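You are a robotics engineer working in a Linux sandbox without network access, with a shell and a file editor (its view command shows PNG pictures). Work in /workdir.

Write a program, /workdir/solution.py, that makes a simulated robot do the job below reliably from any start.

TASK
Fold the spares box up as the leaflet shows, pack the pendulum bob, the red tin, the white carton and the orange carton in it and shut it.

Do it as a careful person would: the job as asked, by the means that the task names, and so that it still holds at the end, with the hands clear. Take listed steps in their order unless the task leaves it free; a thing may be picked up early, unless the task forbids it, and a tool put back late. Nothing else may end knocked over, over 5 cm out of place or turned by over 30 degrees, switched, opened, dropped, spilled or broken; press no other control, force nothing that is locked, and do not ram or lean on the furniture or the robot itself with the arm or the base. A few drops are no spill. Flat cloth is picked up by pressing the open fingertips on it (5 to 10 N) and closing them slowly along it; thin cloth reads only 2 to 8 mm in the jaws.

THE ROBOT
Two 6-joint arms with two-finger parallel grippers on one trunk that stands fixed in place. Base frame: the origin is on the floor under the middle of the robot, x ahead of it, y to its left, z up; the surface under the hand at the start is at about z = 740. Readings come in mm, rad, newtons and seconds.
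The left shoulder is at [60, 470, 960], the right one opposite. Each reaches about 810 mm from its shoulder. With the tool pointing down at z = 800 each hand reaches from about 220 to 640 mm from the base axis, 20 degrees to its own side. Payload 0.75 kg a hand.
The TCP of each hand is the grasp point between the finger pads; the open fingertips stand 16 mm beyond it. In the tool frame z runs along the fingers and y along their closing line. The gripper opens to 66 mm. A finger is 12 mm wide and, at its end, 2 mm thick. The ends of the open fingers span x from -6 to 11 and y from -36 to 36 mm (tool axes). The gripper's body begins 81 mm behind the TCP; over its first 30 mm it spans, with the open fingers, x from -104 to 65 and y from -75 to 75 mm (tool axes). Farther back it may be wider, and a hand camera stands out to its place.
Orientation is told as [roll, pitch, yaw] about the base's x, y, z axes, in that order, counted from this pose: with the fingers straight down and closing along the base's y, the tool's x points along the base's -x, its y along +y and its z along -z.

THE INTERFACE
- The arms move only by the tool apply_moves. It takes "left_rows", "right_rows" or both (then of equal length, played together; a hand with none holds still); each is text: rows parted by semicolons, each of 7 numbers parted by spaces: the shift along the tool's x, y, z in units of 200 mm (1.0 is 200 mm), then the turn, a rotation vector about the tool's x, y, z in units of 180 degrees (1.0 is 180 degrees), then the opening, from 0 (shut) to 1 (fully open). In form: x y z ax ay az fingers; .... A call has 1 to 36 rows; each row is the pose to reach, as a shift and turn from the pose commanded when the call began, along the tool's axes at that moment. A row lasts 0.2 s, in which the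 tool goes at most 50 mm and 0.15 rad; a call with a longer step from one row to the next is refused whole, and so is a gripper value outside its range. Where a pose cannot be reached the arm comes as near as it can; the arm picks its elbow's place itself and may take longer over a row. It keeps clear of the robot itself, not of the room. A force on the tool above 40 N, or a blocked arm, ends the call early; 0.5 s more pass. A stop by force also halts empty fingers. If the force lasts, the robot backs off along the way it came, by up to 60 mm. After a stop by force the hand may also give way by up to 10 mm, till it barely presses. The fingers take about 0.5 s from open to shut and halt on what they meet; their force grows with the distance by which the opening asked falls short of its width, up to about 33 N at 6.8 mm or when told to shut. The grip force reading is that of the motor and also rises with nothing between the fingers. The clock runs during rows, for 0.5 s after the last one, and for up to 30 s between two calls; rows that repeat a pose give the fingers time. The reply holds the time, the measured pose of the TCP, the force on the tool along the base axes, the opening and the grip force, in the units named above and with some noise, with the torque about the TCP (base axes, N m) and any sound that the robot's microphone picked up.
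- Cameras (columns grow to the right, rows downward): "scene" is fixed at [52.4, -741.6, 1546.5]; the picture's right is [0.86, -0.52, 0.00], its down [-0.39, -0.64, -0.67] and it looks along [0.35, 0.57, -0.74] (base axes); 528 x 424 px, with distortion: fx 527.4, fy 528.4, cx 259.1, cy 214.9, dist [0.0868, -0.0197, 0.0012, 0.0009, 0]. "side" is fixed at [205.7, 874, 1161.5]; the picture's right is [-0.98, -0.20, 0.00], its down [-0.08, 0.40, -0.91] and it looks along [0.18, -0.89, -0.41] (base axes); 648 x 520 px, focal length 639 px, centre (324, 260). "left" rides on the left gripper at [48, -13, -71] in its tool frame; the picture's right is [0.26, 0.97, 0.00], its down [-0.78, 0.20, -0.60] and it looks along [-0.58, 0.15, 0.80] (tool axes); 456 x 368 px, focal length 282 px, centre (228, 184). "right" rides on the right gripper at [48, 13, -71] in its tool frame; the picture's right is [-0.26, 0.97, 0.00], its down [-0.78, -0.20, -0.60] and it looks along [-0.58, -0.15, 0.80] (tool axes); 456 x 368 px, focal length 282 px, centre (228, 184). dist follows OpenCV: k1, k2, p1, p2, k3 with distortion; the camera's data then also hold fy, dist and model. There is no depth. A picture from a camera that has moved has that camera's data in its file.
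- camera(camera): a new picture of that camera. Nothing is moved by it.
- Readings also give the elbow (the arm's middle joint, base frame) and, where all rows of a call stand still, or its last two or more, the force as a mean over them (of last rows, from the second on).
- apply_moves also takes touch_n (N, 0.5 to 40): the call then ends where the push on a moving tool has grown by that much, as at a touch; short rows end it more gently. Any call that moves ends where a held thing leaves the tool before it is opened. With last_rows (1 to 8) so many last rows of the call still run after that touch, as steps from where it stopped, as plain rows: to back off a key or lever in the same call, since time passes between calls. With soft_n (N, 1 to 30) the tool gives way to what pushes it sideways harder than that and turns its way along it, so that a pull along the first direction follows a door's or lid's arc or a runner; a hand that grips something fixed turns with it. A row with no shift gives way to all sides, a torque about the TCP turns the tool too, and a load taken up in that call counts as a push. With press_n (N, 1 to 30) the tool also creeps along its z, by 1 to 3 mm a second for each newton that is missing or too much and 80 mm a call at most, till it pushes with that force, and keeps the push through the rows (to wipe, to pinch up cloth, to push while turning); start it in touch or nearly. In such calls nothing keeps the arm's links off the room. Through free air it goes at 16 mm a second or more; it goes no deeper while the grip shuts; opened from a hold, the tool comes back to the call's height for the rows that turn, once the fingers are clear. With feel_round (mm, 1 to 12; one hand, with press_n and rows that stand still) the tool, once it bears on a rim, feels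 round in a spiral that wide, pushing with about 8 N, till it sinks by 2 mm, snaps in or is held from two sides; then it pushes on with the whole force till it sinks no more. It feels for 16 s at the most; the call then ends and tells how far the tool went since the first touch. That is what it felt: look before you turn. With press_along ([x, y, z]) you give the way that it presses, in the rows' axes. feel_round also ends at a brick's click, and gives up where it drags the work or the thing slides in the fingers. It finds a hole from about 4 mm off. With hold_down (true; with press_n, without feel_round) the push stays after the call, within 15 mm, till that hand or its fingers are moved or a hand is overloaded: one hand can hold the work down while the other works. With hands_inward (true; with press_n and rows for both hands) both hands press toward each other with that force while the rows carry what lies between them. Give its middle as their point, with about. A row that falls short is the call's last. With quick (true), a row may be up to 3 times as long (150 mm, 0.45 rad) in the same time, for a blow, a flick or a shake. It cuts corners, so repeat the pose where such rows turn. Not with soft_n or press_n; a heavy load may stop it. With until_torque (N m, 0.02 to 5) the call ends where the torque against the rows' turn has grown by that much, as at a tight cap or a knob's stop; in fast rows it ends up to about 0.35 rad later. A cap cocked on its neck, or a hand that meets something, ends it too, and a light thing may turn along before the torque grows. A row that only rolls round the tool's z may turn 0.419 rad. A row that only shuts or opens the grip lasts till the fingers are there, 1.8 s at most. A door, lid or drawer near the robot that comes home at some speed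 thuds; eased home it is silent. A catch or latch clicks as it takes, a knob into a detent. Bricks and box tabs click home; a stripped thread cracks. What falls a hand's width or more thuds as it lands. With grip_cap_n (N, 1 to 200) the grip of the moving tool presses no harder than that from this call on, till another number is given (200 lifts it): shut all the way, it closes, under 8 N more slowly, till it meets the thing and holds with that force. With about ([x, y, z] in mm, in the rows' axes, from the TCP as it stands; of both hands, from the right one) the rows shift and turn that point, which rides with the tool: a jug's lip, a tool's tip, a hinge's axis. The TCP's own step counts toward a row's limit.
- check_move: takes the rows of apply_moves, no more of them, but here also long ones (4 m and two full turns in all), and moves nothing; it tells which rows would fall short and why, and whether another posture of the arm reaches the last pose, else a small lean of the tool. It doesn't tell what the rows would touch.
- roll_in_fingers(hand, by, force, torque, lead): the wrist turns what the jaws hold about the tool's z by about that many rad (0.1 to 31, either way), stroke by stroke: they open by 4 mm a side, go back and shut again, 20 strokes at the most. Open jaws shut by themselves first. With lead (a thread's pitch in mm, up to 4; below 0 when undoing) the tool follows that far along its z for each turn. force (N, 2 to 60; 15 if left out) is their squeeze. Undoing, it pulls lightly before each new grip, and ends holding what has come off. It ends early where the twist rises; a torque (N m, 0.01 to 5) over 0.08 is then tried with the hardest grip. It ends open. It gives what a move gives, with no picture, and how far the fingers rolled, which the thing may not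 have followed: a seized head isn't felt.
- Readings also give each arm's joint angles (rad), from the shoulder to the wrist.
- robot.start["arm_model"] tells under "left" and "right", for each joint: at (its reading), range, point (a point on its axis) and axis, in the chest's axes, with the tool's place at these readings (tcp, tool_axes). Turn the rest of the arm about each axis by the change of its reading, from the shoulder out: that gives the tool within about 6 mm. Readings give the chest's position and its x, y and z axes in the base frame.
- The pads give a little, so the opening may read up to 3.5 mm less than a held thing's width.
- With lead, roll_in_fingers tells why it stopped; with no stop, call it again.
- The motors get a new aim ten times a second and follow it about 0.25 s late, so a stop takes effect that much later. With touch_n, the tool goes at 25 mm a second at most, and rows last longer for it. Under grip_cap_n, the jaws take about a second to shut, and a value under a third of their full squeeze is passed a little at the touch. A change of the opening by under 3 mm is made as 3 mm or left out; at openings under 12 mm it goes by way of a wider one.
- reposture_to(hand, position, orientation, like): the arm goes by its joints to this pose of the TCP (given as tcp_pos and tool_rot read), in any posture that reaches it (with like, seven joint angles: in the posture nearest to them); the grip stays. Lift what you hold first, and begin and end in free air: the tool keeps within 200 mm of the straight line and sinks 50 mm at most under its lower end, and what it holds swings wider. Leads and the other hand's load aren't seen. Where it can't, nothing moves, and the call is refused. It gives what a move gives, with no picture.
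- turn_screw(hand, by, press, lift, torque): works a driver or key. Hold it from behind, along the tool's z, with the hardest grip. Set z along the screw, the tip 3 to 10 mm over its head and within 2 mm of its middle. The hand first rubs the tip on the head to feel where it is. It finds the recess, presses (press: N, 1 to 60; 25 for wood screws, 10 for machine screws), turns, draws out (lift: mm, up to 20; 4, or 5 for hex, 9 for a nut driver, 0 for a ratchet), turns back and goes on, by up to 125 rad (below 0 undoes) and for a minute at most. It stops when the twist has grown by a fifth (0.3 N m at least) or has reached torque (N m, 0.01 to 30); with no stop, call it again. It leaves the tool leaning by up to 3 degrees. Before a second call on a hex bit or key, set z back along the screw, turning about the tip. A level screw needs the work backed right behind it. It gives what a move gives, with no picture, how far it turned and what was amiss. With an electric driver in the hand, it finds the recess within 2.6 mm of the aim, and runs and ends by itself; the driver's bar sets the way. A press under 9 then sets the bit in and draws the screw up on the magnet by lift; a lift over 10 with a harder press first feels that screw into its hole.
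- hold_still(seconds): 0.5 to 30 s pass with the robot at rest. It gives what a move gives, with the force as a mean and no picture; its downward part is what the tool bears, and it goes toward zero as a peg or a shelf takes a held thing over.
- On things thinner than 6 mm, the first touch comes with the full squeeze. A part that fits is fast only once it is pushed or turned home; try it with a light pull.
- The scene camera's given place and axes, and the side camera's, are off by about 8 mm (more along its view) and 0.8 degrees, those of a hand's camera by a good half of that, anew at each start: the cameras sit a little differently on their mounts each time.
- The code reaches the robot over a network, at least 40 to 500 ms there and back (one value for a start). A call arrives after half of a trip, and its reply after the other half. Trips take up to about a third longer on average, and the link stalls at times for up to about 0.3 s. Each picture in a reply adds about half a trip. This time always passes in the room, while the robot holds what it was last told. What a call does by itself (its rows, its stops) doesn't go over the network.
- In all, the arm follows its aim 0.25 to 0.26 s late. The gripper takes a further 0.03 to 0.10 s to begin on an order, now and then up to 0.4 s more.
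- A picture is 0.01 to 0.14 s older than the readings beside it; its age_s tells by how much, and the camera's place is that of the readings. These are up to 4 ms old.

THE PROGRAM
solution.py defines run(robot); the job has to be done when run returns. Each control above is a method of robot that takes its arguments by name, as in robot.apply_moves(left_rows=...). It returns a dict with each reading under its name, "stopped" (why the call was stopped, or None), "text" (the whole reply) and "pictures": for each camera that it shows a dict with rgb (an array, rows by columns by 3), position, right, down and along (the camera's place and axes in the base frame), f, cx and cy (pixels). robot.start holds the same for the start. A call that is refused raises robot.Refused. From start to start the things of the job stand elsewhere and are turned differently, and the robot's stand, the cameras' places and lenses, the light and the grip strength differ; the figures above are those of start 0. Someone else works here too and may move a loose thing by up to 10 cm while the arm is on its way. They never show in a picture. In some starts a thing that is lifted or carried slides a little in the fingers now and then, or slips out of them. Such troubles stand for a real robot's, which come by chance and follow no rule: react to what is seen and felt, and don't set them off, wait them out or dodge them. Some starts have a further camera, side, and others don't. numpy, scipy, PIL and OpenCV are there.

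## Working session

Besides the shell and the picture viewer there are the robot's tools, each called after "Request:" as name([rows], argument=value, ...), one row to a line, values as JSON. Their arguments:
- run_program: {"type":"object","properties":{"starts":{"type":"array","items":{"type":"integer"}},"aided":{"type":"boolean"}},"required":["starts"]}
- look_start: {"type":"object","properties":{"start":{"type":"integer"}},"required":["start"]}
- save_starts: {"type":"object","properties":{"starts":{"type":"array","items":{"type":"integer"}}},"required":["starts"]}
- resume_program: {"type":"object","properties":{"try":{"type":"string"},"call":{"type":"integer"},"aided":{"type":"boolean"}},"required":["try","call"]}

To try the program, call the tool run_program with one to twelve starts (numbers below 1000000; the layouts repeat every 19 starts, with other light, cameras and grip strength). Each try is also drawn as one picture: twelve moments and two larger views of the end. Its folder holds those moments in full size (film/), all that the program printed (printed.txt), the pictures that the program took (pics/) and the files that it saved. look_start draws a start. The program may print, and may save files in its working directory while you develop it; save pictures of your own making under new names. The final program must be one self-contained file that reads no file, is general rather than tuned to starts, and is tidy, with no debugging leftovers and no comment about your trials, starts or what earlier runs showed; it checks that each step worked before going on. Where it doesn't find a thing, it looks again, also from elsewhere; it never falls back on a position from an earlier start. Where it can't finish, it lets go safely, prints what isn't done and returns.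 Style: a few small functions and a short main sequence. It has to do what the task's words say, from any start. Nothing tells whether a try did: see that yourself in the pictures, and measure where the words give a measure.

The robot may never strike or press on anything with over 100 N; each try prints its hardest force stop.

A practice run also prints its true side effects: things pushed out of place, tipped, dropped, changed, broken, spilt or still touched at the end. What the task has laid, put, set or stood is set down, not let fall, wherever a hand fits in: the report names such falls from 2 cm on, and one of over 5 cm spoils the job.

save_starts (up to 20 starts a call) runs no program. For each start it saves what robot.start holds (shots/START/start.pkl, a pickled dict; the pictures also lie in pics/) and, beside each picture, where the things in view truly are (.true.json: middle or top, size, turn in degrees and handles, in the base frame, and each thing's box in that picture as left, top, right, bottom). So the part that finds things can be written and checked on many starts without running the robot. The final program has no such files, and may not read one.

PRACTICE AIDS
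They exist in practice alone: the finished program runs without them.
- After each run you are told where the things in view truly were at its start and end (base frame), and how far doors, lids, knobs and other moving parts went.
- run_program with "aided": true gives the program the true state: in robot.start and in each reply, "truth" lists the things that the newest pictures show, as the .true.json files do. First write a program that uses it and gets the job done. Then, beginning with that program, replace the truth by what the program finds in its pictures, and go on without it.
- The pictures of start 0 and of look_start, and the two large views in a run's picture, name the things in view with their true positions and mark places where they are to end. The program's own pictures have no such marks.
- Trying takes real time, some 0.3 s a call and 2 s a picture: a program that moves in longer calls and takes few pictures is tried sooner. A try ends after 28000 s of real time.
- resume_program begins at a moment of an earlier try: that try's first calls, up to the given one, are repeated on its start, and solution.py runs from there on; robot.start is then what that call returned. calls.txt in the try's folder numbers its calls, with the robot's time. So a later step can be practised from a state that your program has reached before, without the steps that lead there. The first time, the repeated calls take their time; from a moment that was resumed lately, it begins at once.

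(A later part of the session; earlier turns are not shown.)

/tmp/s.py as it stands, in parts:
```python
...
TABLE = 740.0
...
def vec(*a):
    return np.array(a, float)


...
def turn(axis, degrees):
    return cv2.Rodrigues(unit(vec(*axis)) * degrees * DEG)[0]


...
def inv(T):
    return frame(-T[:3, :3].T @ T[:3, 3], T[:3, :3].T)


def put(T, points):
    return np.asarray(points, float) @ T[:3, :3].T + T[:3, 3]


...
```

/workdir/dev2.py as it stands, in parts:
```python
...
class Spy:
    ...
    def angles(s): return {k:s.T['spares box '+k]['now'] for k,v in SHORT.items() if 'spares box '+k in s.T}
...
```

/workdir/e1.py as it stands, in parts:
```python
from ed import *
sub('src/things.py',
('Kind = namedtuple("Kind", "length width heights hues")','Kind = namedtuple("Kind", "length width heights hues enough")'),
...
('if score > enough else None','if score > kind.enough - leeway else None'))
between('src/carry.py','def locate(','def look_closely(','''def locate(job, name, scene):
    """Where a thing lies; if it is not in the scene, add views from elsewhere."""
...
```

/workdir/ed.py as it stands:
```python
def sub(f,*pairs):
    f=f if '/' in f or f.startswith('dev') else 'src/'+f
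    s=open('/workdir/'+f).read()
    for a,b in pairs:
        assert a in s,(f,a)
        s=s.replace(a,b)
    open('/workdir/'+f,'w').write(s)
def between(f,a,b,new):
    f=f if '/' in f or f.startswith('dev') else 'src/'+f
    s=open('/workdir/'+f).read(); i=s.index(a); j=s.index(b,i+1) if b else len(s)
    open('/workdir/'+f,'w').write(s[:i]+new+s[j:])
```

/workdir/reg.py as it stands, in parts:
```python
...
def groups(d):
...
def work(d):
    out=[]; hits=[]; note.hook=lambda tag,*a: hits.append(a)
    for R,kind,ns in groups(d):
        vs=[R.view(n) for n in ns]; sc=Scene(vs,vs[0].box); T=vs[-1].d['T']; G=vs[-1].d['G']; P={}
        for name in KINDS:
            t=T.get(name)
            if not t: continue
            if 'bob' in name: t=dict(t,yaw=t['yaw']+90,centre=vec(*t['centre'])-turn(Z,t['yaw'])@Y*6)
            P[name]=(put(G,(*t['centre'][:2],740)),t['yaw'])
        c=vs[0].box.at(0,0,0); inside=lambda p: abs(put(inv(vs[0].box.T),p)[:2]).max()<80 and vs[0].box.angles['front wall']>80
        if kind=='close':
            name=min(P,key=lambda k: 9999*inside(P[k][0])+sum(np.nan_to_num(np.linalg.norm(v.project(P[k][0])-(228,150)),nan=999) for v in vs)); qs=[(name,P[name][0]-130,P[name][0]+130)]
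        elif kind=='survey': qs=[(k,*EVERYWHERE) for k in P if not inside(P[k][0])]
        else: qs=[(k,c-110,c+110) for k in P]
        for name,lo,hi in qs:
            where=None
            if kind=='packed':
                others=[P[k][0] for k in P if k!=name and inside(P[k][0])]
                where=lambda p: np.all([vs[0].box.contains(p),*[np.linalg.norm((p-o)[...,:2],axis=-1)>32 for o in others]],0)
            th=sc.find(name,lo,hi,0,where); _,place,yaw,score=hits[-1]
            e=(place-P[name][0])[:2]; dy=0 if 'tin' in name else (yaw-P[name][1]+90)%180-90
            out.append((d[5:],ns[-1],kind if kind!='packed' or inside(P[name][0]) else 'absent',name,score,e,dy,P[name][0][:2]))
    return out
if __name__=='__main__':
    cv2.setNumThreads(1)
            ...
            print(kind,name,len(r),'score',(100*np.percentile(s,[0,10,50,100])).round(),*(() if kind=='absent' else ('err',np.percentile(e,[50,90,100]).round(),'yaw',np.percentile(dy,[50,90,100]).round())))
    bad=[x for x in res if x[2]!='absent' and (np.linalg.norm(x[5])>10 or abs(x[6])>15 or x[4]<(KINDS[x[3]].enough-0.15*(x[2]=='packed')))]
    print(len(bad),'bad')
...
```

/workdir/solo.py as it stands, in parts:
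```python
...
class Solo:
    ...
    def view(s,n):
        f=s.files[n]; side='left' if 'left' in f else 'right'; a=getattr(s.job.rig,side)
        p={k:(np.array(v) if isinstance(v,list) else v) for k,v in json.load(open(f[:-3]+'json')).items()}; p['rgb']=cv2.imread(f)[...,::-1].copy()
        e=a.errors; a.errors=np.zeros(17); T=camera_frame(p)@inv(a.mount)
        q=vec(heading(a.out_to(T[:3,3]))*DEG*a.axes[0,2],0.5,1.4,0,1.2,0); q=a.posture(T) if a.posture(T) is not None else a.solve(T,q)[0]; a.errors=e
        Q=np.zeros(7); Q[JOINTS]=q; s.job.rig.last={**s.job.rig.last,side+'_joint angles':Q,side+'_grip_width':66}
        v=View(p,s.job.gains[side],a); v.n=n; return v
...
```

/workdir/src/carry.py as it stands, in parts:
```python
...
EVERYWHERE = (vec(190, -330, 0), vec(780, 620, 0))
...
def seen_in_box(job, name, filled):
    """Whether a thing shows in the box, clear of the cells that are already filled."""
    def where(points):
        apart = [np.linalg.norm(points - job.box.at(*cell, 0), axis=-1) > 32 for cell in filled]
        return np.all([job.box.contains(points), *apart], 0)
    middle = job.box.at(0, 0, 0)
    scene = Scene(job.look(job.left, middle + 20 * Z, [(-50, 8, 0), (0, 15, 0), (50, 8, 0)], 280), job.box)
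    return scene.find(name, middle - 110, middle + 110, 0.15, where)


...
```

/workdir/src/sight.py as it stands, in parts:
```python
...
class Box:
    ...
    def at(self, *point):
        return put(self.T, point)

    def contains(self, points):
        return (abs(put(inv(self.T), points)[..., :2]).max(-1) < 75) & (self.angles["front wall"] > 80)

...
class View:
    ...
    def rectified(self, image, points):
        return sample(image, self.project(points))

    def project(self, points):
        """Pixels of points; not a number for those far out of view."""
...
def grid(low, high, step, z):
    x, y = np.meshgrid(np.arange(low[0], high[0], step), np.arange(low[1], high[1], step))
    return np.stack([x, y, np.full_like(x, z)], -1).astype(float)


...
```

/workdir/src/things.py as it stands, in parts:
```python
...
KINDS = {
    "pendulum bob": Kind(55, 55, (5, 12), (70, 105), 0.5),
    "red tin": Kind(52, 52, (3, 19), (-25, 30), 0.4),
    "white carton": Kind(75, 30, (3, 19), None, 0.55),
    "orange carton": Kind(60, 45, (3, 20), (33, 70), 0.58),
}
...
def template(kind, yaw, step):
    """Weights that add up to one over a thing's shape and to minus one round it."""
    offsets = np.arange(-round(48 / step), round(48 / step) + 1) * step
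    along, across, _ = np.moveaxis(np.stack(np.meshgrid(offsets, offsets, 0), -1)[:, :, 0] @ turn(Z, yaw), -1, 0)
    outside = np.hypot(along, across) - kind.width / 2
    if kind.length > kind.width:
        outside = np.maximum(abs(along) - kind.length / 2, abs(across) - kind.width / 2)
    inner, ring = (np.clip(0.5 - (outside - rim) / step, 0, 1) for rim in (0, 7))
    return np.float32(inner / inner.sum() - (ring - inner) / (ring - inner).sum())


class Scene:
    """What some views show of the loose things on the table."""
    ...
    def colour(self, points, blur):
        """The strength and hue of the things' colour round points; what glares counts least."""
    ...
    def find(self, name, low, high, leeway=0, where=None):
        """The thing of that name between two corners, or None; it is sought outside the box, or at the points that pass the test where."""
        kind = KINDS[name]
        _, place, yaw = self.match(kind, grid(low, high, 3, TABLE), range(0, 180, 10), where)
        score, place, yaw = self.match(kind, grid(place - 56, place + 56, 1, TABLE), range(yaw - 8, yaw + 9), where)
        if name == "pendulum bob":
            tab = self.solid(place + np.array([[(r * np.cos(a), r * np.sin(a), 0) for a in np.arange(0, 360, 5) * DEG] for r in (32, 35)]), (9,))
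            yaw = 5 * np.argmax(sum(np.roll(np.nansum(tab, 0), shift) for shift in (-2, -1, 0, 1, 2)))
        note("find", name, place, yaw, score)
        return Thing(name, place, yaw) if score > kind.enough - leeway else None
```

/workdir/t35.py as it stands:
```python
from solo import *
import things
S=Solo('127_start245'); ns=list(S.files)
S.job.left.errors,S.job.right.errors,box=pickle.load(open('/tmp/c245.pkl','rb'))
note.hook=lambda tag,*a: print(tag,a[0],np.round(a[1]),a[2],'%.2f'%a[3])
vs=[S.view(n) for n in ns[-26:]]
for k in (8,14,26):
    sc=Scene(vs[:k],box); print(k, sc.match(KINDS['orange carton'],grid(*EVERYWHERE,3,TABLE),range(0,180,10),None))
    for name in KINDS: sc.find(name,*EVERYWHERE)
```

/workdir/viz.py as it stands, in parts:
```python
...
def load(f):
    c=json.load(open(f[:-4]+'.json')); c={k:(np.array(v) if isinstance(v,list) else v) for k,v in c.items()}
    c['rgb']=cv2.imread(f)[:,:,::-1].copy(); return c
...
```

```bash
cd /workdir; ls runs | grep -E '^09[5-9]_' | wc -l; cat > reg3.py <<'E'
# true vs rival scores for template gaps
from reg import *
def tpl(kind,yaw,step,gap,wide=7):
    n=round(52/step); offsets=np.arange(-n,n+1)*step
    along,across,_=np.moveaxis(np.stack(np.meshgrid(offsets,offsets,0),-1)[:,:,0]@turn(Z,yaw),-1,0)
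    outside=np.hypot(along,across)-kind.width/2
    if kind.length>kind.width: outside=np.maximum(abs(along)-kind.length/2,abs(across)-kind.width/2)
    inner,mid,ring=(np.clip(.5-(outside-rim)/step,0,1) for rim in (0,gap,gap+wide))
    return np.float32(inner/inner.sum()-(ring-mid)/(ring-mid).sum())
GAPS=(0,2,3,4,6)
def work(d):
    out=[]
    for R,kind,ns in groups(d):
        vs=[R.view(n) for n in ns]; sc=Scene(vs,vs[0].box); T=vs[-1].d['T']; G=vs[-1].d['G']; P={}
        for name in KINDS:
            t=T.get(name)
            if not t: continue
            if 'bob' in name: t=dict(t,yaw=t['yaw']+90,centre=vec(*t['centre'])-turn(Z,t['yaw'])@Y*6)
            P[name]=(put(G,(*t['centre'][:2],740)),t['yaw'])
        c=vs[0].box.at(0,0,0); inside=lambda p: abs(put(inv(vs[0].box.T),p)[:2]).max()<80 and vs[0].box.angles['front wall']>80
        if kind=='close':
            name=min(P,key=lambda k: 9999*inside(P[k][0])+sum(np.nan_to_num(np.linalg.norm(v.project(P[k][0])-(228,150)),nan=999) for v in vs)); qs=[(name,P[name][0]-130,P[name][0]+130)]
        elif kind=='survey': qs=[(k,*EVERYWHERE) for k in P]
        else: qs=[(k,c-110,c+110) for k in P]
        for name,lo,hi in qs:
            K=KINDS[name]; pts=grid(lo,hi,3,TABLE)
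            solid=np.nan_to_num(sc.solid(pts,K.heights),nan=.3); st,hue=sc.colour(pts+Z*K.heights[-1],13/3)
            ok=st<.2 if K.hues is None else (st>.15)&(K.hues[0]<hue)&(hue<K.hues[1])
            if kind=='packed':
                others=[P[k][0] for k in P if k!=name and inside(P[k][0])]
                ok=ok&np.all([vs[0].box.contains(pts),*[np.linalg.norm((pts-o)[...,:2],axis=-1)>32 for o in others]],0)
            else: ok=ok&~vs[0].box.contains(pts)
            dist=np.linalg.norm((pts-P[name][0])[...,:2],axis=-1); here=inside(P[name][0])==(kind=='packed')
            tr=[];rv=[];wh=[]
            for g in GAPS:
                m=np.max([cv2.filter2D(solid,-1,tpl(K,y,3,g),borderType=cv2.BORDER_REPLICATE) for y in (range(0,180,10) if K.length>K.width else (0,))],0)*ok
                tr.append(m[dist<12].max(initial=0) if here else np.nan); r=m*(dist>40); rv.append(r.max()); wh.append(pts.reshape(-1,3)[r.argmax()][:2])
            out.append((d[5:],ns[-1],kind,name,np.array(tr),np.array(rv),wh,P[name][0][:2]))
    return out
if __name__=='__main__':
    cv2.setNumThreads(1)
    ds=sorted(glob.glob('runs/09[6-9]_start*'))
    res=sum(mp.Pool().map(work,ds,1),[]); pickle.dump(res,open('reg3.pkl','wb'))
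E
cat > reg3b.py <<'E'
import pickle,numpy as np
res=pickle.load(open('reg3.pkl','rb'))
for kind in ('survey','close','packed'):
    for name in ("pendulum bob","red tin","white carton","orange carton"):
        r=[x for x in res if x[2]==kind and x[3]==name]; tr=np.array([x[4] for x in r]); rv=np.array([x[5] for x in r]); tr=tr[np.isfinite(tr[:,0])]
        print(kind,name,len(tr),len(rv))
        for i,g in enumerate((0,2,3,4,6)): print('   gap',g,'true',(100*np.percentile(tr[:,i],[0,1,3,10,50])).round(),'rival',(100*np.percentile(rv[:,i],[50,90,97,99,100])).round())
E
time python3 reg3.py; python3 reg3b.py
```

```text
44
survey pendulum bob 241 270
   gap 0 true [ 0. 35. 64. 71. 79.] rival [36. 39. 40. 41. 42.]
   gap 2 true [ 0. 40. 69. 80. 91.] rival [39. 43. 44. 45. 46.]
   gap 3 true [ 0. 41. 70. 83. 93.] rival [40. 44. 46. 46. 47.]
   gap 4 true [ 0. 41. 72. 84. 95.] rival [41. 45. 47. 47. 48.]
   gap 6 true [ 0. 42. 73. 86. 96.] rival [42. 46. 48. 48. 49.]
survey red tin 268 270
   gap 0 true [ 8. 54. 61. 65. 81.] rival [ 6. 12. 19. 25. 29.]
   gap 2 true [ 8. 61. 62. 70. 89.] rival [ 6. 13. 24. 29. 34.]
   gap 3 true [ 8. 62. 63. 71. 91.] rival [ 7. 14. 26. 31. 36.]
   gap 4 true [ 9. 62. 63. 71. 91.] rival [ 7. 14. 27. 32. 37.]
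   gap 6 true [ 9. 62. 63. 71. 92.] rival [ 8. 15. 30. 34. 37.]
survey white carton 218 270
   gap 0 true [36. 38. 45. 56. 72.] rival [40. 46. 49. 51. 53.]
   gap 2 true [38. 39. 48. 59. 77.] rival [44. 52. 54. 56. 58.]
   gap 3 true [38. 40. 48. 59. 78.] rival [46. 53. 56. 58. 60.]
   gap 4 true [39. 40. 48. 60. 79.] rival [48. 55. 58. 59. 61.]
   gap 6 true [40. 42. 47. 60. 79.] rival [51. 58. 61. 62. 64.]
survey orange carton 189 270
   gap 0 true [51. 57. 59. 62. 73.] rival [34. 44. 52. 53. 54.]
   gap 2 true [64. 72. 74. 80. 87.] rival [37. 47. 58. 59. 60.]
   gap 3 true [69. 78. 79. 84. 91.] rival [38. 48. 61. 62. 62.]
   gap 4 true [72. 81. 84. 86. 93.] rival [40. 49. 63. 64. 64.]
   gap 6 true [76. 84. 87. 89. 95.] rival [42. 50. 65. 66. 66.]
close pendulum bob 42 42
   gap 0 true [56. 59. 65. 76. 81.] rival [ 2. 31. 35. 38. 39.]
   gap 2 true [77. 79. 83. 89. 91.] rival [ 3. 34. 39. 42. 43.]
   gap 3 true [84. 85. 86. 89. 93.] rival [ 3. 35. 40. 43. 44.]
   gap 4 true [87. 87. 89. 90. 95.] rival [ 3. 36. 41. 44. 45.]
   gap 6 true [88. 88. 90. 91. 96.] rival [ 4. 38. 42. 44. 45.]
close red tin 54 54
   gap 0 true [68. 69. 70. 79. 83.] rival [ 0.  6. 10. 12. 13.]
   gap 2 true [70. 70. 74. 81. 91.] rival [ 0.  6. 11. 14. 14.]
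   gap 3 true [70. 70. 74. 81. 94.] rival [ 0.  7. 11. 14. 14.]
   gap 4 true [70. 70. 74. 81. 94.] rival [ 0.  7. 11. 15. 15.]
   gap 6 true [70. 70. 74. 81. 94.] rival [ 0.  7. 12. 15. 16.]
close white carton 31 31
   gap 0 true [ 0.  0.  0. 60. 81.] rival [28. 31. 33. 34. 35.]
   gap 2 true [ 0.  0.  0. 63. 88.] rival [31. 35. 37. 37. 38.]
   gap 3 true [ 0.  0.  0. 64. 89.] rival [32. 35. 38. 38. 38.]
   gap 4 true [ 0.  0.  0. 66. 89.] rival [32. 36. 38. 39. 39.]
   gap 6 true [ 0.  0.  0. 70. 89.] rival [33. 36. 39. 40. 41.]
close orange carton 49 50
   gap 0 true [63. 65. 68. 70. 77.] rival [16. 30. 40. 50. 58.]
   gap 2 true [68. 76. 86. 88. 92.] rival [18. 34. 41. 52. 62.]
   gap 3 true [70. 78. 89. 93. 95.] rival [19. 35. 42. 53. 63.]
   gap 4 true [78. 83. 91. 94. 96.] rival [19. 36. 43. 54. 64.]
   gap 6 true [89. 90. 92. 95. 97.] rival [21. 36. 45. 56. 65.]
packed pendulum bob 51 103
   gap 0 true [75. 75. 76. 79. 81.] rival [0. 0. 0. 0. 1.]
   gap 2 true [83. 83. 85. 87. 90.] rival [ 0. -0.  0.  0.  3.]
   gap 3 true [84. 84. 86. 88. 91.] rival [ 0. -0.  0.  0.  3.]
   gap 4 true [84. 85. 87. 89. 92.] rival [0. 0. 0. 0. 4.]
   gap 6 true [86. 86. 87. 89. 92.] rival [0. 0. 0. 0. 4.]
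packed red tin 24 103
   gap 0 true [71. 71. 71. 73. 80.] rival [ 0. 15. 17. 18. 19.]
   gap 2 true [78. 78. 78. 80. 88.] rival [ 0. 16. 19. 19. 20.]
   gap 3 true [79. 79. 80. 81. 89.] rival [ 0. 17. 20. 20. 21.]
   gap 4 true [80. 80. 80. 82. 89.] rival [ 0. 17. 20. 21. 21.]
   gap 6 true [80. 80. 80. 82. 87.] rival [ 0. 19. 22. 22. 23.]
packed white carton 74 103
   gap 0 true [70. 70. 71. 77. 81.] rival [25. 30. 30. 32. 32.]
   gap 2 true [75. 75. 77. 83. 90.] rival [29. 34. 35. 36. 36.]
   gap 3 true [75. 75. 77. 83. 91.] rival [31. 34. 35. 36. 37.]
   gap 4 true [75. 75. 77. 83. 92.] rival [31. 35. 36. 37. 37.]
   gap 6 true [74. 74. 77. 82. 91.] rival [32. 35. 36. 37. 38.]
packed orange carton 103 103
   gap 0 true [52. 53. 54. 67. 78.] rival [10. 14. 16. 19. 20.]
   gap 2 true [56. 58. 60. 74. 88.] rival [13. 17. 20. 23. 26.]
   gap 3 true [57. 59. 61. 76. 91.] rival [14. 19. 24. 27. 29.]
   gap 4 true [57. 60. 61. 76. 92.] rival [15. 21. 25. 29. 31.]
   gap 6 true [58. 60. 61. 77. 92.] rival [16. 25. 29. 33. 35.]
real	2m57.548s
user	5m39.556s
sys	0m5.075s
```

```bash
cd /workdir; cat > reg3c.py <<'E'
import pickle,numpy as np
res=pickle.load(open('reg3.pkl','rb')); g=3
for name in ("white carton","orange carton","pendulum bob","red tin"):
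    r=[x for x in res if x[2]=='survey' and x[3]==name]
    print(name,'low true'); 
    for x in sorted([x for x in r if np.isfinite(x[4][g])],key=lambda x:x[4][g])[:(22 if 'white' in name else 7)]: print('  ',x[0],x[1],x[7].round(),'%.2f'%x[4][g],'rival %.2f'%x[5][g],x[6][g])
    print(' high rival')
    for x in sorted(r,key=lambda x:-x[5][g])[:8]: print('  ',x[0],x[1],x[7].round(),'%.2f'%x[4][g],'rival %.2f'%x[5][g],x[6][g])
E
python3 reg3c.py
```

```text
white carton low true
   098_start45 656 [238. 270.] 0.39 rival 0.53 [ 622. -141.]
   098_start45 120 [242. 272.] 0.39 rival 0.43 [ 625. -135.]
   098_start45 90 [242. 272.] 0.40 rival 0.44 [ 625. -135.]
   098_start45 54 [242. 272.] 0.41 rival 0.43 [ 625. -135.]
   098_start45 628 [238. 270.] 0.43 rival 0.54 [ 622. -144.]
   098_start45 150 [242. 272.] 0.44 rival 0.44 [ 625. -135.]
   099_start73 54 [252. 304.] 0.47 rival 0.48 [ 673. -120.]
   099_start73 88 [252. 304.] 0.48 rival 0.47 [ 670. -120.]
   099_start73 150 [252. 304.] 0.48 rival 0.43 [ 673. -120.]
   099_start73 626 [255. 303.] 0.50 rival 0.52 [ 670. -123.]
   099_start73 122 [252. 304.] 0.51 rival 0.47 [ 673. -120.]
   099_start73 598 [255. 303.] 0.51 rival 0.52 [ 670. -120.]
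   098_start46 118 [473. 319.] 0.53 rival 0.41 [ 724. -330.]
   098_start46 54 [473. 319.] 0.54 rival 0.42 [ 712. -180.]
   098_start46 182 [473. 319.] 0.54 rival 0.44 [ 712. -180.]
   098_start46 248 [473. 319.] 0.55 rival 0.43 [ 712. -180.]
   098_start46 278 [473. 319.] 0.56 rival 0.46 [ 712. -180.]
   098_start50 54 [453. 198.] 0.56 rival 0.41 [556. 618.]
   099_start46 138 [472. 319.] 0.57 rival 0.50 [ 709. -180.]
   099_start46 54 [472. 319.] 0.59 rival 0.49 [ 709. -180.]
   099_start46 82 [472. 319.] 0.59 rival 0.49 [ 709. -180.]
   099_start46 166 [472. 319.] 0.59 rival 0.50 [ 709. -180.]
 high rival
   099_start51 751 [408.  14.] nan rival 0.61 [ 730. -210.]
   099_start51 723 [409.  13.] nan rival 0.61 [ 730. -213.]
   099_start51 695 [323. 391.] 0.87 rival 0.60 [ 730. -210.]
   098_start50 708 [415.  10.] nan rival 0.59 [559. 618.]
   099_start53 666 [323. 283.] 0.81 rival 0.59 [499. 618.]
   098_start50 680 [328. 269.] 0.83 rival 0.59 [ 670. -222.]
   099_start51 667 [323. 391.] 0.88 rival 0.59 [ 730. -213.]
   097_start21 662 [370. 369.] 0.76 rival 0.58 [ 631. -171.]
orange carton low true
   099_start53 138 [404. 598.] 0.72 rival 0.45 [ 658. -210.]
   099_start53 638 [416. 597.] 0.73 rival 0.44 [190.  69.]
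   098_start42 102 [615. 192.] 0.82 rival 0.39 [697.  -9.]
   098_start42 78 [615. 192.] 0.82 rival 0.37 [700.  -9.]
   098_start47 54 [493.  57.] 0.83 rival 0.54 [226. 111.]
   099_start55 54 [522.  48.] 0.84 rival 0.42 [199. 537.]
   099_start55 150 [522.  48.] 0.84 rival 0.44 [532. 618.]
 high rival
   098_start52 102 [579. -33.] 0.90 rival 0.64 [322. 246.]
   099_start52 668 [337.   2.] nan rival 0.64 [322. 243.]
   098_start52 54 [579. -33.] 0.89 rival 0.64 [322. 246.]
   098_start52 78 [579. -33.] 0.88 rival 0.63 [322. 246.]
   099_start52 166 [412. 433.] 0.96 rival 0.63 [322. 246.]
   099_start52 640 [418. 431.] 0.94 rival 0.63 [322. 243.]
   098_start52 126 [346. 137.] 0.97 rival 0.63 [322. 246.]
   099_start52 138 [349. 139.] 0.98 rival 0.63 [322. 246.]
pendulum bob low true
   098_start45 54 [240.  52.] 0.00 rival 0.37 [400. 330.]
   098_start56 54 [238.  59.] 0.00 rival 0.38 [400. 330.]
   097_start37 54 [238.  58.] 0.24 rival 0.37 [403. 327.]
   099_start58 54 [265. 123.] 0.67 rival 0.39 [403. 330.]
   098_start47 78 [607. -37.] 0.70 rival 0.44 [727. 372.]
   098_start47 102 [607. -37.] 0.71 rival 0.39 [652. 393.]
   099_start47 110 [607. -37.] 0.71 rival 0.45 [724. 375.]
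 high rival
   098_start51 171 [334. 268.] 0.94 rival 0.48 [448. 276.]
   098_start51 78 [334. 268.] 0.94 rival 0.48 [451. 276.]
   097_start31 54 [561. 102.] 0.88 rival 0.48 [499. 285.]
   099_start51 110 [311. 271.] 0.94 rival 0.47 [448. 276.]
   099_start51 82 [311. 271.] 0.94 rival 0.47 [448. 276.]
   098_start51 147 [334. 268.] 0.93 rival 0.47 [451. 276.]
   098_start51 123 [334. 268.] 0.94 rival 0.47 [451. 276.]
   097_start31 126 [513. 426.] 0.85 rival 0.47 [499. 285.]
red tin low true
   099_start55 102 [258.  -4.] 0.09 rival 0.07 [271. -54.]
   099_start55 54 [258.  -4.] 0.11 rival 0.07 [271. -75.]
   098_start48 54 [494. -26.] 0.62 rival 0.07 [265. -15.]
   097_start37 105 [619.  40.] 0.62 rival 0.06 [670.   6.]
   098_start45 120 [601. 105.] 0.62 rival 0.06 [ 298. -198.]
   097_start37 84 [619.  40.] 0.62 rival 0.08 [ 274. -114.]
   098_start45 54 [601. 105.] 0.62 rival 0.08 [ 274. -111.]
 high rival
   099_start73 626 [336. 288.] 0.89 rival 0.37 [274. 321.]
   098_start47 126 [382. 267.] 0.79 rival 0.33 [322. 258.]
   098_start47 102 [382. 267.] 0.79 rival 0.32 [322. 258.]
   098_start47 150 [382. 267.] 0.78 rival 0.32 [322. 258.]
   099_start73 122 [333. 289.] 0.91 rival 0.30 [274. 315.]
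   099_start48 166 [395. 315.] 0.86 rival 0.28 [325. 288.]
   097_start29 174 [412. 308.] 0.81 rival 0.28 [346. 291.]
   097_start29 150 [412. 308.] 0.81 rival 0.28 [346. 291.]
```

```bash
cd /workdir; cat > t38.py <<'E'
from reg import *
rows=[]
for run,n,c in (('098_start45',120,(242,272)),('099_start73',88,(252,304)),('098_start46',118,(473,319)),('098_start50',54,(453,198)),('099_start51',723,(730,-213)),('098_start50',708,(559,618)),('098_start52',102,(322,246))):
    for R,kind,ns in groups('runs/'+run):
        if ns[-1]==n and kind=='survey': break
    vs=[R.view(k) for k in ns]; sc=Scene(vs,vs[0].box); P=grid(vec(*c,0)-70,vec(*c,0)+70,1,TABLE); t=[]
    for v,o in zip(vs,sc.odd):
        s=np.min([v.rectified(o,P+Z*h) for h in (3,19)],0)
        if np.isfinite(s[50:90,50:90]).mean()<.1: continue
        t+=[np.uint8(np.nan_to_num(v.rectified(np.float32(v.picture['rgb'][...,::-1]),P+Z*19))),cv2.cvtColor(np.uint8(np.nan_to_num(s,nan=.5)*255),cv2.COLOR_GRAY2BGR)]
    t=[cv2.cvtColor(np.uint8(np.nan_to_num(sc.solid(P,(3,19)),nan=.3)*255),cv2.COLOR_GRAY2BGR)]+t[:8]
    rows.append(np.hstack(t+[t[0]*0]*(9-len(t))))
cv2.imwrite('v/a.png',np.vstack(rows))
E
python3 t38.py
```

```text
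(no output)
```

View /workdir/v/a.png

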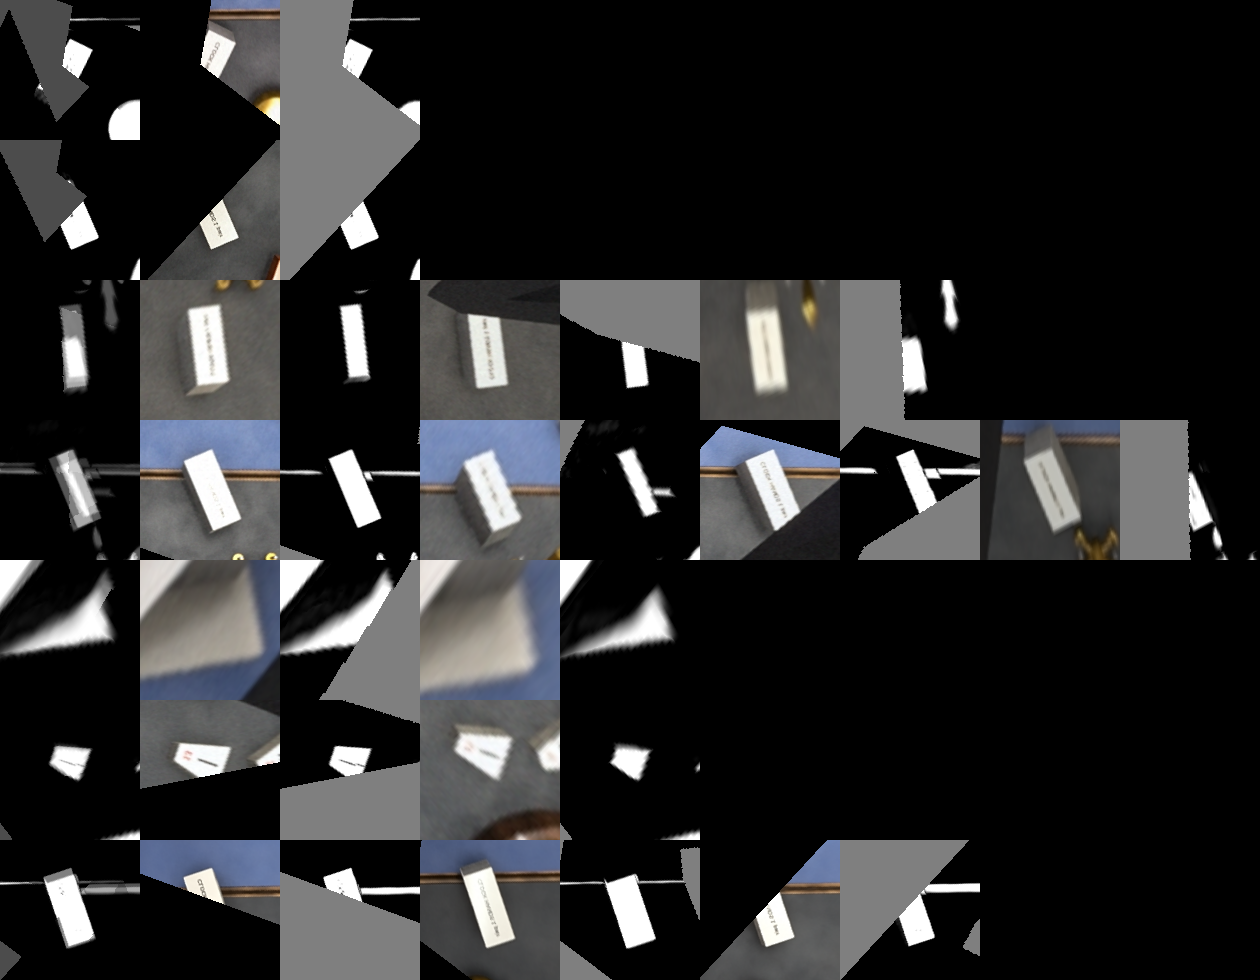

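```bash
cd /workdir; cat > reg4.py <<'E'
from reg3 import *
HS=((3,19),(9,19),(14,19),(19,))
def work(d):
    out=[]; name='white carton'
    for R,kind,ns in groups(d):
        vs=[R.view(n) for n in ns]; sc=Scene(vs,vs[0].box); T=vs[-1].d['T']; G=vs[-1].d['G']; P={}
        for k in KINDS:
            t=T.get(k)
            if t: P[k]=(put(G,(*t['centre'][:2],740)),t['yaw'])
        if name not in P: continue
        c=vs[0].box.at(0,0,0); inside=lambda p: abs(put(inv(vs[0].box.T),p)[:2]).max()<80 and vs[0].box.angles['front wall']>80
        if kind=='close':
            if name!=min(P,key=lambda k: 9999*inside(P[k][0])+sum(np.nan_to_num(np.linalg.norm(v.project(P[k][0])-(228,150)),nan=999) for v in vs)): continue
            lo,hi=P[name][0]-130,P[name][0]+130
        elif kind=='survey': lo,hi=EVERYWHERE
        else: lo,hi=c-110,c+110
        K=KINDS[name]; pts=grid(lo,hi,3,TABLE); st,hue=sc.colour(pts+Z*19,13/3); ok=st<.2
        if kind=='packed':
            others=[P[k][0] for k in P if k!=name and inside(P[k][0])]
            ok=ok&np.all([vs[0].box.contains(pts),*[np.linalg.norm((pts-o)[...,:2],axis=-1)>32 for o in others]],0)
        else: ok=ok&~vs[0].box.contains(pts)
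        dist=np.linalg.norm((pts-P[name][0])[...,:2],axis=-1); here=inside(P[name][0])==(kind=='packed')
        tr=[];rv=[];wh=[];er=[]
        for h in HS:
            solid=np.nan_to_num(sc.solid(pts,h),nan=.3)
            m=np.max([cv2.filter2D(solid,-1,tpl(K,y,3,4),borderType=cv2.BORDER_REPLICATE) for y in range(0,180,10)],0)*ok
            tr.append(m[dist<12].max(initial=0) if here else np.nan); r=m*(dist>40); rv.append(r.max()); wh.append(pts.reshape(-1,3)[r.argmax()][:2])
            e=[]
            if here:
                fp=grid(P[name][0]-64,P[name][0]+64,1,TABLE); so=np.nan_to_num(sc.solid(fp,h),nan=.3)
                for g in (0,4):
                    best=max((cv2.minMaxLoc(cv2.filter2D(so,-1,tpl(K,y,1,g))[52:76,52:76])[1::2]+(y,) for y in np.round(P[name][1])+np.arange(-8,9)),key=lambda b:b[0])
                    dd=(fp[52+best[1][1],52+best[1][0]]-P[name][0])@turn(Z,P[name][1]); e+=[dd[0],dd[1],best[2]-P[name][1]]
            er.append(e or [np.nan]*6)
        out.append((d[5:],ns[-1],kind,name,np.array(tr),np.array(rv),wh,P[name][0][:2],np.array(er)))
    return out
if __name__=='__main__':
    cv2.setNumThreads(1)
    res=sum(mp.Pool().map(work,sorted(glob.glob('runs/09[6-9]_start*')),1),[]); pickle.dump(res,open('reg4.pkl','wb'))
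    for kind in ('survey','close','packed'):
        r=[x for x in res if x[2]==kind]; tr=np.array([x[4] for x in r]); rv=np.array([x[5] for x in r]); er=np.array([x[8] for x in r]); ok=np.isfinite(tr[:,0]); tr=tr[ok]; er=er[ok]
        print(kind,len(tr),len(rv))
        for i,g in enumerate(HS): print('  ',g,'true',(100*np.percentile(tr[:,i],[0,3,6,10,20,50])).round(),'rival',(100*np.percentile(rv[:,i],[50,90,97,99,100])).round(),'err90',np.percentile(abs(er[:,i]),90,axis=0).round(1))
E
time python3 reg4.py
```

```text
survey 218 270
   (3, 19) true [39. 48. 54. 60. 72. 79.] rival [48. 55. 58. 59. 61.] err90 [3.1 8.  2.  3.2 8.  2. ]
   (9, 19) true [45. 50. 65. 71. 78. 85.] rival [50. 57. 60. 61. 65.] err90 [3.1 6.9 2.  3.1 6.9 2. ]
   (14, 19) true [48. 53. 66. 72. 84. 90.] rival [52. 60. 66. 67. 68.] err90 [2.9 6.2 2.  3.1 6.2 1.3]
   (19,) true [51. 56. 68. 74. 85. 94.] rival [54. 65. 71. 72. 73.] err90 [3.4 5.8 2.  3.6 5.8 1. ]
close 31 31
   (3, 19) true [ 0.  0.  5. 66. 75. 89.] rival [32. 36. 38. 39. 39.] err90 [8.6 6.3 3.  7.7 6.4 1. ]
   (9, 19) true [ 0.  0.  5. 68. 85. 92.] rival [34. 38. 41. 42. 43.] err90 [8.3 4.9 2.  7.3 5.  1. ]
   (14, 19) true [ 0.  0.  5. 70. 92. 94.] rival [35. 38. 41. 44. 45.] err90 [6.3 5.9 2.  6.3 5.9 1. ]
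   (19,) true [ 0.  0.  5. 71. 91. 95.] rival [35. 38. 41. 46. 49.] err90 [5.3 5.9 2.  4.1 5.9 1. ]
packed 74 103
   (3, 19) true [75. 77. 82. 83. 87. 92.] rival [31. 35. 36. 37. 37.] err90 [3.  3.9 1.  3.1 3.9 1. ]
   (9, 19) true [79. 82. 86. 88. 91. 95.] rival [32. 35. 36. 37. 38.] err90 [3. 3. 1. 3. 3. 1.]
   (14, 19) true [82. 84. 89. 89. 94. 96.] rival [33. 35. 36. 37. 37.] err90 [2.  2.9 1.  2.7 3.  1. ]
   (19,) true [83. 83. 87. 90. 92. 96.] rival [32. 35. 36. 36. 37.] err90 [2. 2. 1. 2. 3. 1.]
real	2m24.887s
user	4m37.078s
sys	0m3.067s
```

```bash
cd /workdir; python3 reg.py '09[6-9]' 12 > /tmp/before.txt; python3 - <<'E'
from ed import *
sub('things.py',("(70, 105), 0.5)","(70, 105), 0.6)"),("(-25, 30), 0.4)","(-25, 30), 0.5)"),("(3, 19), None, 0.55)","(11, 19), None, 0.7)"),("(33, 70), 0.58)","(33, 70), 0.73)"),
("to minus one round it.","to minus one on a ring a little way round it."),
("np.arange(-round(48 / step), round(48 / step) + 1)","np.arange(-round(54 / step), round(54 / step) + 1)"),
("""    inner, ring = (np.clip(0.5 - (outside - rim) / step, 0, 1) for rim in (0, 7))
    return np.float32(inner / inner.sum() - (ring - inner) / (ring - inner).sum())""","""    inner, gap, outer = (np.clip(0.5 - (outside - rim) / step, 0, 1) for rim in (0, 4, 11))
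    return np.float32(inner / inner.sum() - (outer - gap) / (outer - gap).sum())"""),
("grid(place - 56, place + 56, 1, TABLE)","grid(place - 60, place + 60, 1, TABLE)"))
sub('carry.py',("middle + 110, 0.15, where)","middle + 110, 0.2, where)"))
sub('./reg.py',("0.15*(x[2]=='packed')","0.2*(x[2]=='packed')"))
E
python3 reg.py '09[6-9]' 45 > /tmp/after.txt; cat /tmp/before.txt /tmp/after.txt; python3 t35.py
```

```text
survey pendulum bob 241 score [31. 73. 82. 91.] err [  3.   7. 321.] yaw [ 2.  6. 89.]
survey red tin 268 score [ 8. 66. 83. 90.] err [ 3.  7. 16.] yaw [0. 0. 0.]
survey white carton 218 score [37. 57. 76. 86.] err [  4.   9. 564.] yaw [ 1.  2. 33.]
survey orange carton 189 score [59. 64. 75. 94.] err [ 3.  9. 16.] yaw [ 1.  2. 90.]
close pendulum bob 42 score [57. 80. 84. 91.] err [3. 5. 7.] yaw [ 3.  6. 23.]
close red tin 54 score [70. 82. 84. 89.] err [ 3.  5. 14.] yaw [0. 0. 0.]
close white carton 31 score [10. 59. 87. 92.] err [  3.   9. 117.] yaw [ 0.  2. 35.]
close orange carton 50 score [22. 71. 80. 93.] err [ 3.  5. 32.] yaw [ 1.  1. 90.]
packed pendulum bob 51 score [77. 83. 85. 87.] err [2. 3. 3.] yaw [2. 4. 4.]
packed red tin 24 score [72. 76. 83. 88.] err [2. 4. 5.] yaw [0. 0. 0.]
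packed white carton 74 score [71. 80. 84. 90.] err [3. 4. 5.] yaw [1. 1. 2.]
packed orange carton 103 score [52. 67. 79. 84.] err [1. 3. 4.] yaw [1. 1. 2.]
absent pendulum bob 52 score [0. 0. 0. 0.]
absent red tin 79 score [ 0. -0.  0.  0.]
absent white carton 29 score [0. 0. 0. 0.]
78 bad
097_start20 54 survey pendulum bob 0.72 [-2.  1.] -49 [266. 123.]
097_start30 150 survey orange carton 0.62 [-9. 10.] -90 [437. 491.]
097_start30 654 survey orange carton 0.62 [  5. -10.] -90 [431. 492.]
097_start30 690 close white carton 0.11 [  8. -21.] 35 [324. 283.]
097_start31 126 survey pendulum bob 0.58 [2. 0.] 64 [513. 426.]
097_start37 54 survey pendulum bob 0.33 [164. 270.] 19 [238.  58.]
098_start42 740 close white carton 0.11 [101. -46.] -2 [277. 315.]
098_start42 768 close white carton 0.10 [108. -46.] -5 [277. 315.]
098_start44 54 survey pendulum bob 0.76 [-3.  1.] -35 [442. 157.]
098_start44 78 survey pendulum bob 0.75 [-3.  2.] -30 [442. 157.]
098_start44 174 survey orange carton 0.60 [-9. 11.] -87 [417. 387.]
098_start45 54 survey pendulum bob 0.31 [158. 280.] -1 [240.  52.]
survey pendulum bob 241 score [37. 85. 96. 98.] err [  3.   6. 321.] yaw [ 2.  7. 89.]
survey red tin 268 score [  9.  71.  92. 100.] err [ 3.  7. 12.] yaw [0. 0. 0.]
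survey white carton 218 score [47. 75. 90. 98.] err [  4.   8. 589.] yaw [ 1.  2. 47.]
survey orange carton 189 score [ 83.  89.  96. 100.] err [ 3.  7. 11.] yaw [1. 1. 3.]
close pendulum bob 42 score [89. 92. 96. 97.] err [3. 5. 6.] yaw [ 2.  6. 28.]
close red tin 54 score [70. 82. 95. 99.] err [ 3.  5. 14.] yaw [0. 0. 0.]
close white carton 31 score [11. 70. 96. 99.] err [  3.   9. 110.] yaw [ 0.  2. 35.]
close orange carton 50 score [ 27.  96.  99. 100.] err [ 3.  5. 32.] yaw [1. 1. 3.]
packed pendulum bob 51 score [86. 90. 93. 95.] err [2. 3. 4.] yaw [2. 3. 4.]
packed red tin 24 score [80. 84. 90. 96.] err [2. 4. 5.] yaw [0. 0. 0.]
packed white carton 74 score [ 82.  92.  98. 100.] err [2. 4. 5.] yaw [1. 1. 2.]
packed orange carton 103 score [58. 76. 93. 97.] err [2. 3. 4.] yaw [0. 1. 2.]
absent pendulum bob 52 score [ 0.  0. -0.  0.]
absent red tin 79 score [0. 0. 0. 0.]
absent white carton 29 score [ 0. -0.  0.  0.]
63 bad
097_start20 54 survey pendulum bob 0.75 [-3. -0.] 21 [266. 123.]
097_start30 690 close white carton 0.12 [52. -4.] 35 [324. 283.]
097_start31 126 survey pendulum bob 0.87 [3. 0.] 74 [513. 426.]
097_start35 54 survey white carton 0.69 [1. 1.] 0 [251. 304.]
097_start35 78 survey white carton 0.69 [0. 1.] -1 [251. 304.]
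097_start35 102 survey white carton 0.67 [0. 1.] -2 [251. 304.]
097_start35 594 survey white carton 0.68 [0. 1.] -1 [252. 304.]
097_start35 622 survey white carton 0.68 [ 0. -0.] -1 [252. 304.]
097_start37 54 survey pendulum bob 0.38 [165. 269.] 19 [238.  58.]
098_start42 740 close white carton 0.11 [ 95. -46.] 0 [277. 315.]
098_start42 768 close white carton 0.11 [100. -46.] -5 [277. 315.]
098_start44 54 survey pendulum bob 0.87 [-3.  2.] -30 [442. 157.]
098_start44 78 survey pendulum bob 0.86 [-2.  2.] -30 [442. 157.]
098_start45 54 survey pendulum bob 0.37 [159. 279.] -76 [240.  52.]
098_start45 54 survey white carton 0.51 [-6.  2.] 4 [242. 272.]
098_start45 90 survey white carton 0.49 [-5.  2.] 2 [242. 272.]
098_start45 120 survey white carton 0.47 [-6.  3.] 1 [242. 272.]
098_start45 150 survey white carton 0.55 [-5.  3.] 3 [242. 272.]
098_start45 628 survey white carton 0.51 [0. 4.] 3 [238. 270.]
098_start45 656 survey white carton 0.49 [213. 302.] 47 [238. 270.]
098_start45 786 close orange carton 0.27 [  2. -32.] 2 [349.  -3.]
098_start48 54 survey pendulum bob 0.72 [-1. -3.] 68 [ 577. -164.]
098_start48 102 survey pendulum bob 0.74 [-1. -2.] 68 [ 577. -164.]
098_start48 126 survey pendulum bob 0.76 [-1. -3.] 68 [ 577. -164.]
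098_start48 150 survey pendulum bob 0.73 [-1. -3.] 73 [ 577. -164.]
098_start50 126 survey pendulum bob 0.90 [4. 1.] -89 [512. 429.]
098_start50 151 survey pendulum bob 0.89 [3. 2.] 86 [512. 429.]
098_start50 175 survey pendulum bob 0.88 [3. 1.] -89 [512. 429.]
098_start53 171 survey red tin 0.94 [11.  1.] 0 [321. 488.]
098_start56 54 survey pendulum bob 0.38 [163. 270.] 14 [238.  59.]
099_start44 54 survey pendulum bob 0.85 [-4.  4.] -30 [443. 156.]
099_start44 82 survey pendulum bob 0.85 [-3.  3.] -30 [443. 156.]
099_start46 170 close pendulum bob 0.94 [-4. -3.] -26 [335. 269.]
099_start47 110 survey red tin 0.80 [12. -4.] 0 [386. 268.]
099_start47 110 survey orange carton 0.98 [10. -2.] 1 [318. 389.]
099_start47 138 survey red tin 0.78 [11. -3.] 0 [386. 268.]
099_start47 166 survey red tin 0.81 [12. -4.] 0 [386. 268.]
099_start47 166 survey orange carton 0.98 [10. -2.] 1 [318. 389.]
099_start47 170 close red tin 0.88 [ 6. 13.] 0 [386. 268.]
099_start53 110 survey red tin 0.89 [10.  0.] 0 [408. 391.]
099_start53 138 survey red tin 0.89 [10.  0.] 0 [408. 391.]
099_start53 138 survey orange carton 0.98 [11.  1.] 2 [404. 598.]
099_start55 54 survey red tin 0.12 [ 4. -5.] 0 [258.  -4.]
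099_start55 102 survey red tin 0.09 [ 5. -6.] 0 [258.  -4.]
099_start55 102 survey white carton 0.90 [11. -5.] 0 [302. 311.]
8 (0.8701059818267822, array([415., 273., 740.]), 130)
find pendulum bob [ 643. -144.  740.] 320 0.89
find red tin [330. 419. 740.] 0 0.82
find white carton [309. 313. 740.] 21 0.89
find orange carton [416. 272. 740.] 134 0.90
14 (0.8569053411483765, array([415., 273., 740.]), 130)
find pendulum bob [ 643. -144.  740.] 325 0.89
find red tin [330. 419. 740.] 0 0.82
find white carton [308. 313. 740.] 21 0.87
find orange carton [416. 272. 740.] 134 0.89
26 (0.7735739350318909, array([415., 270., 740.]), 130)
find pendulum bob [ 643. -144.  740.] 310 0.89
find red tin [331. 414. 740.] 0 0.80
find white carton [308. 312. 740.] 21 0.82
find orange carton [416. 270. 740.] 133 0.79
```

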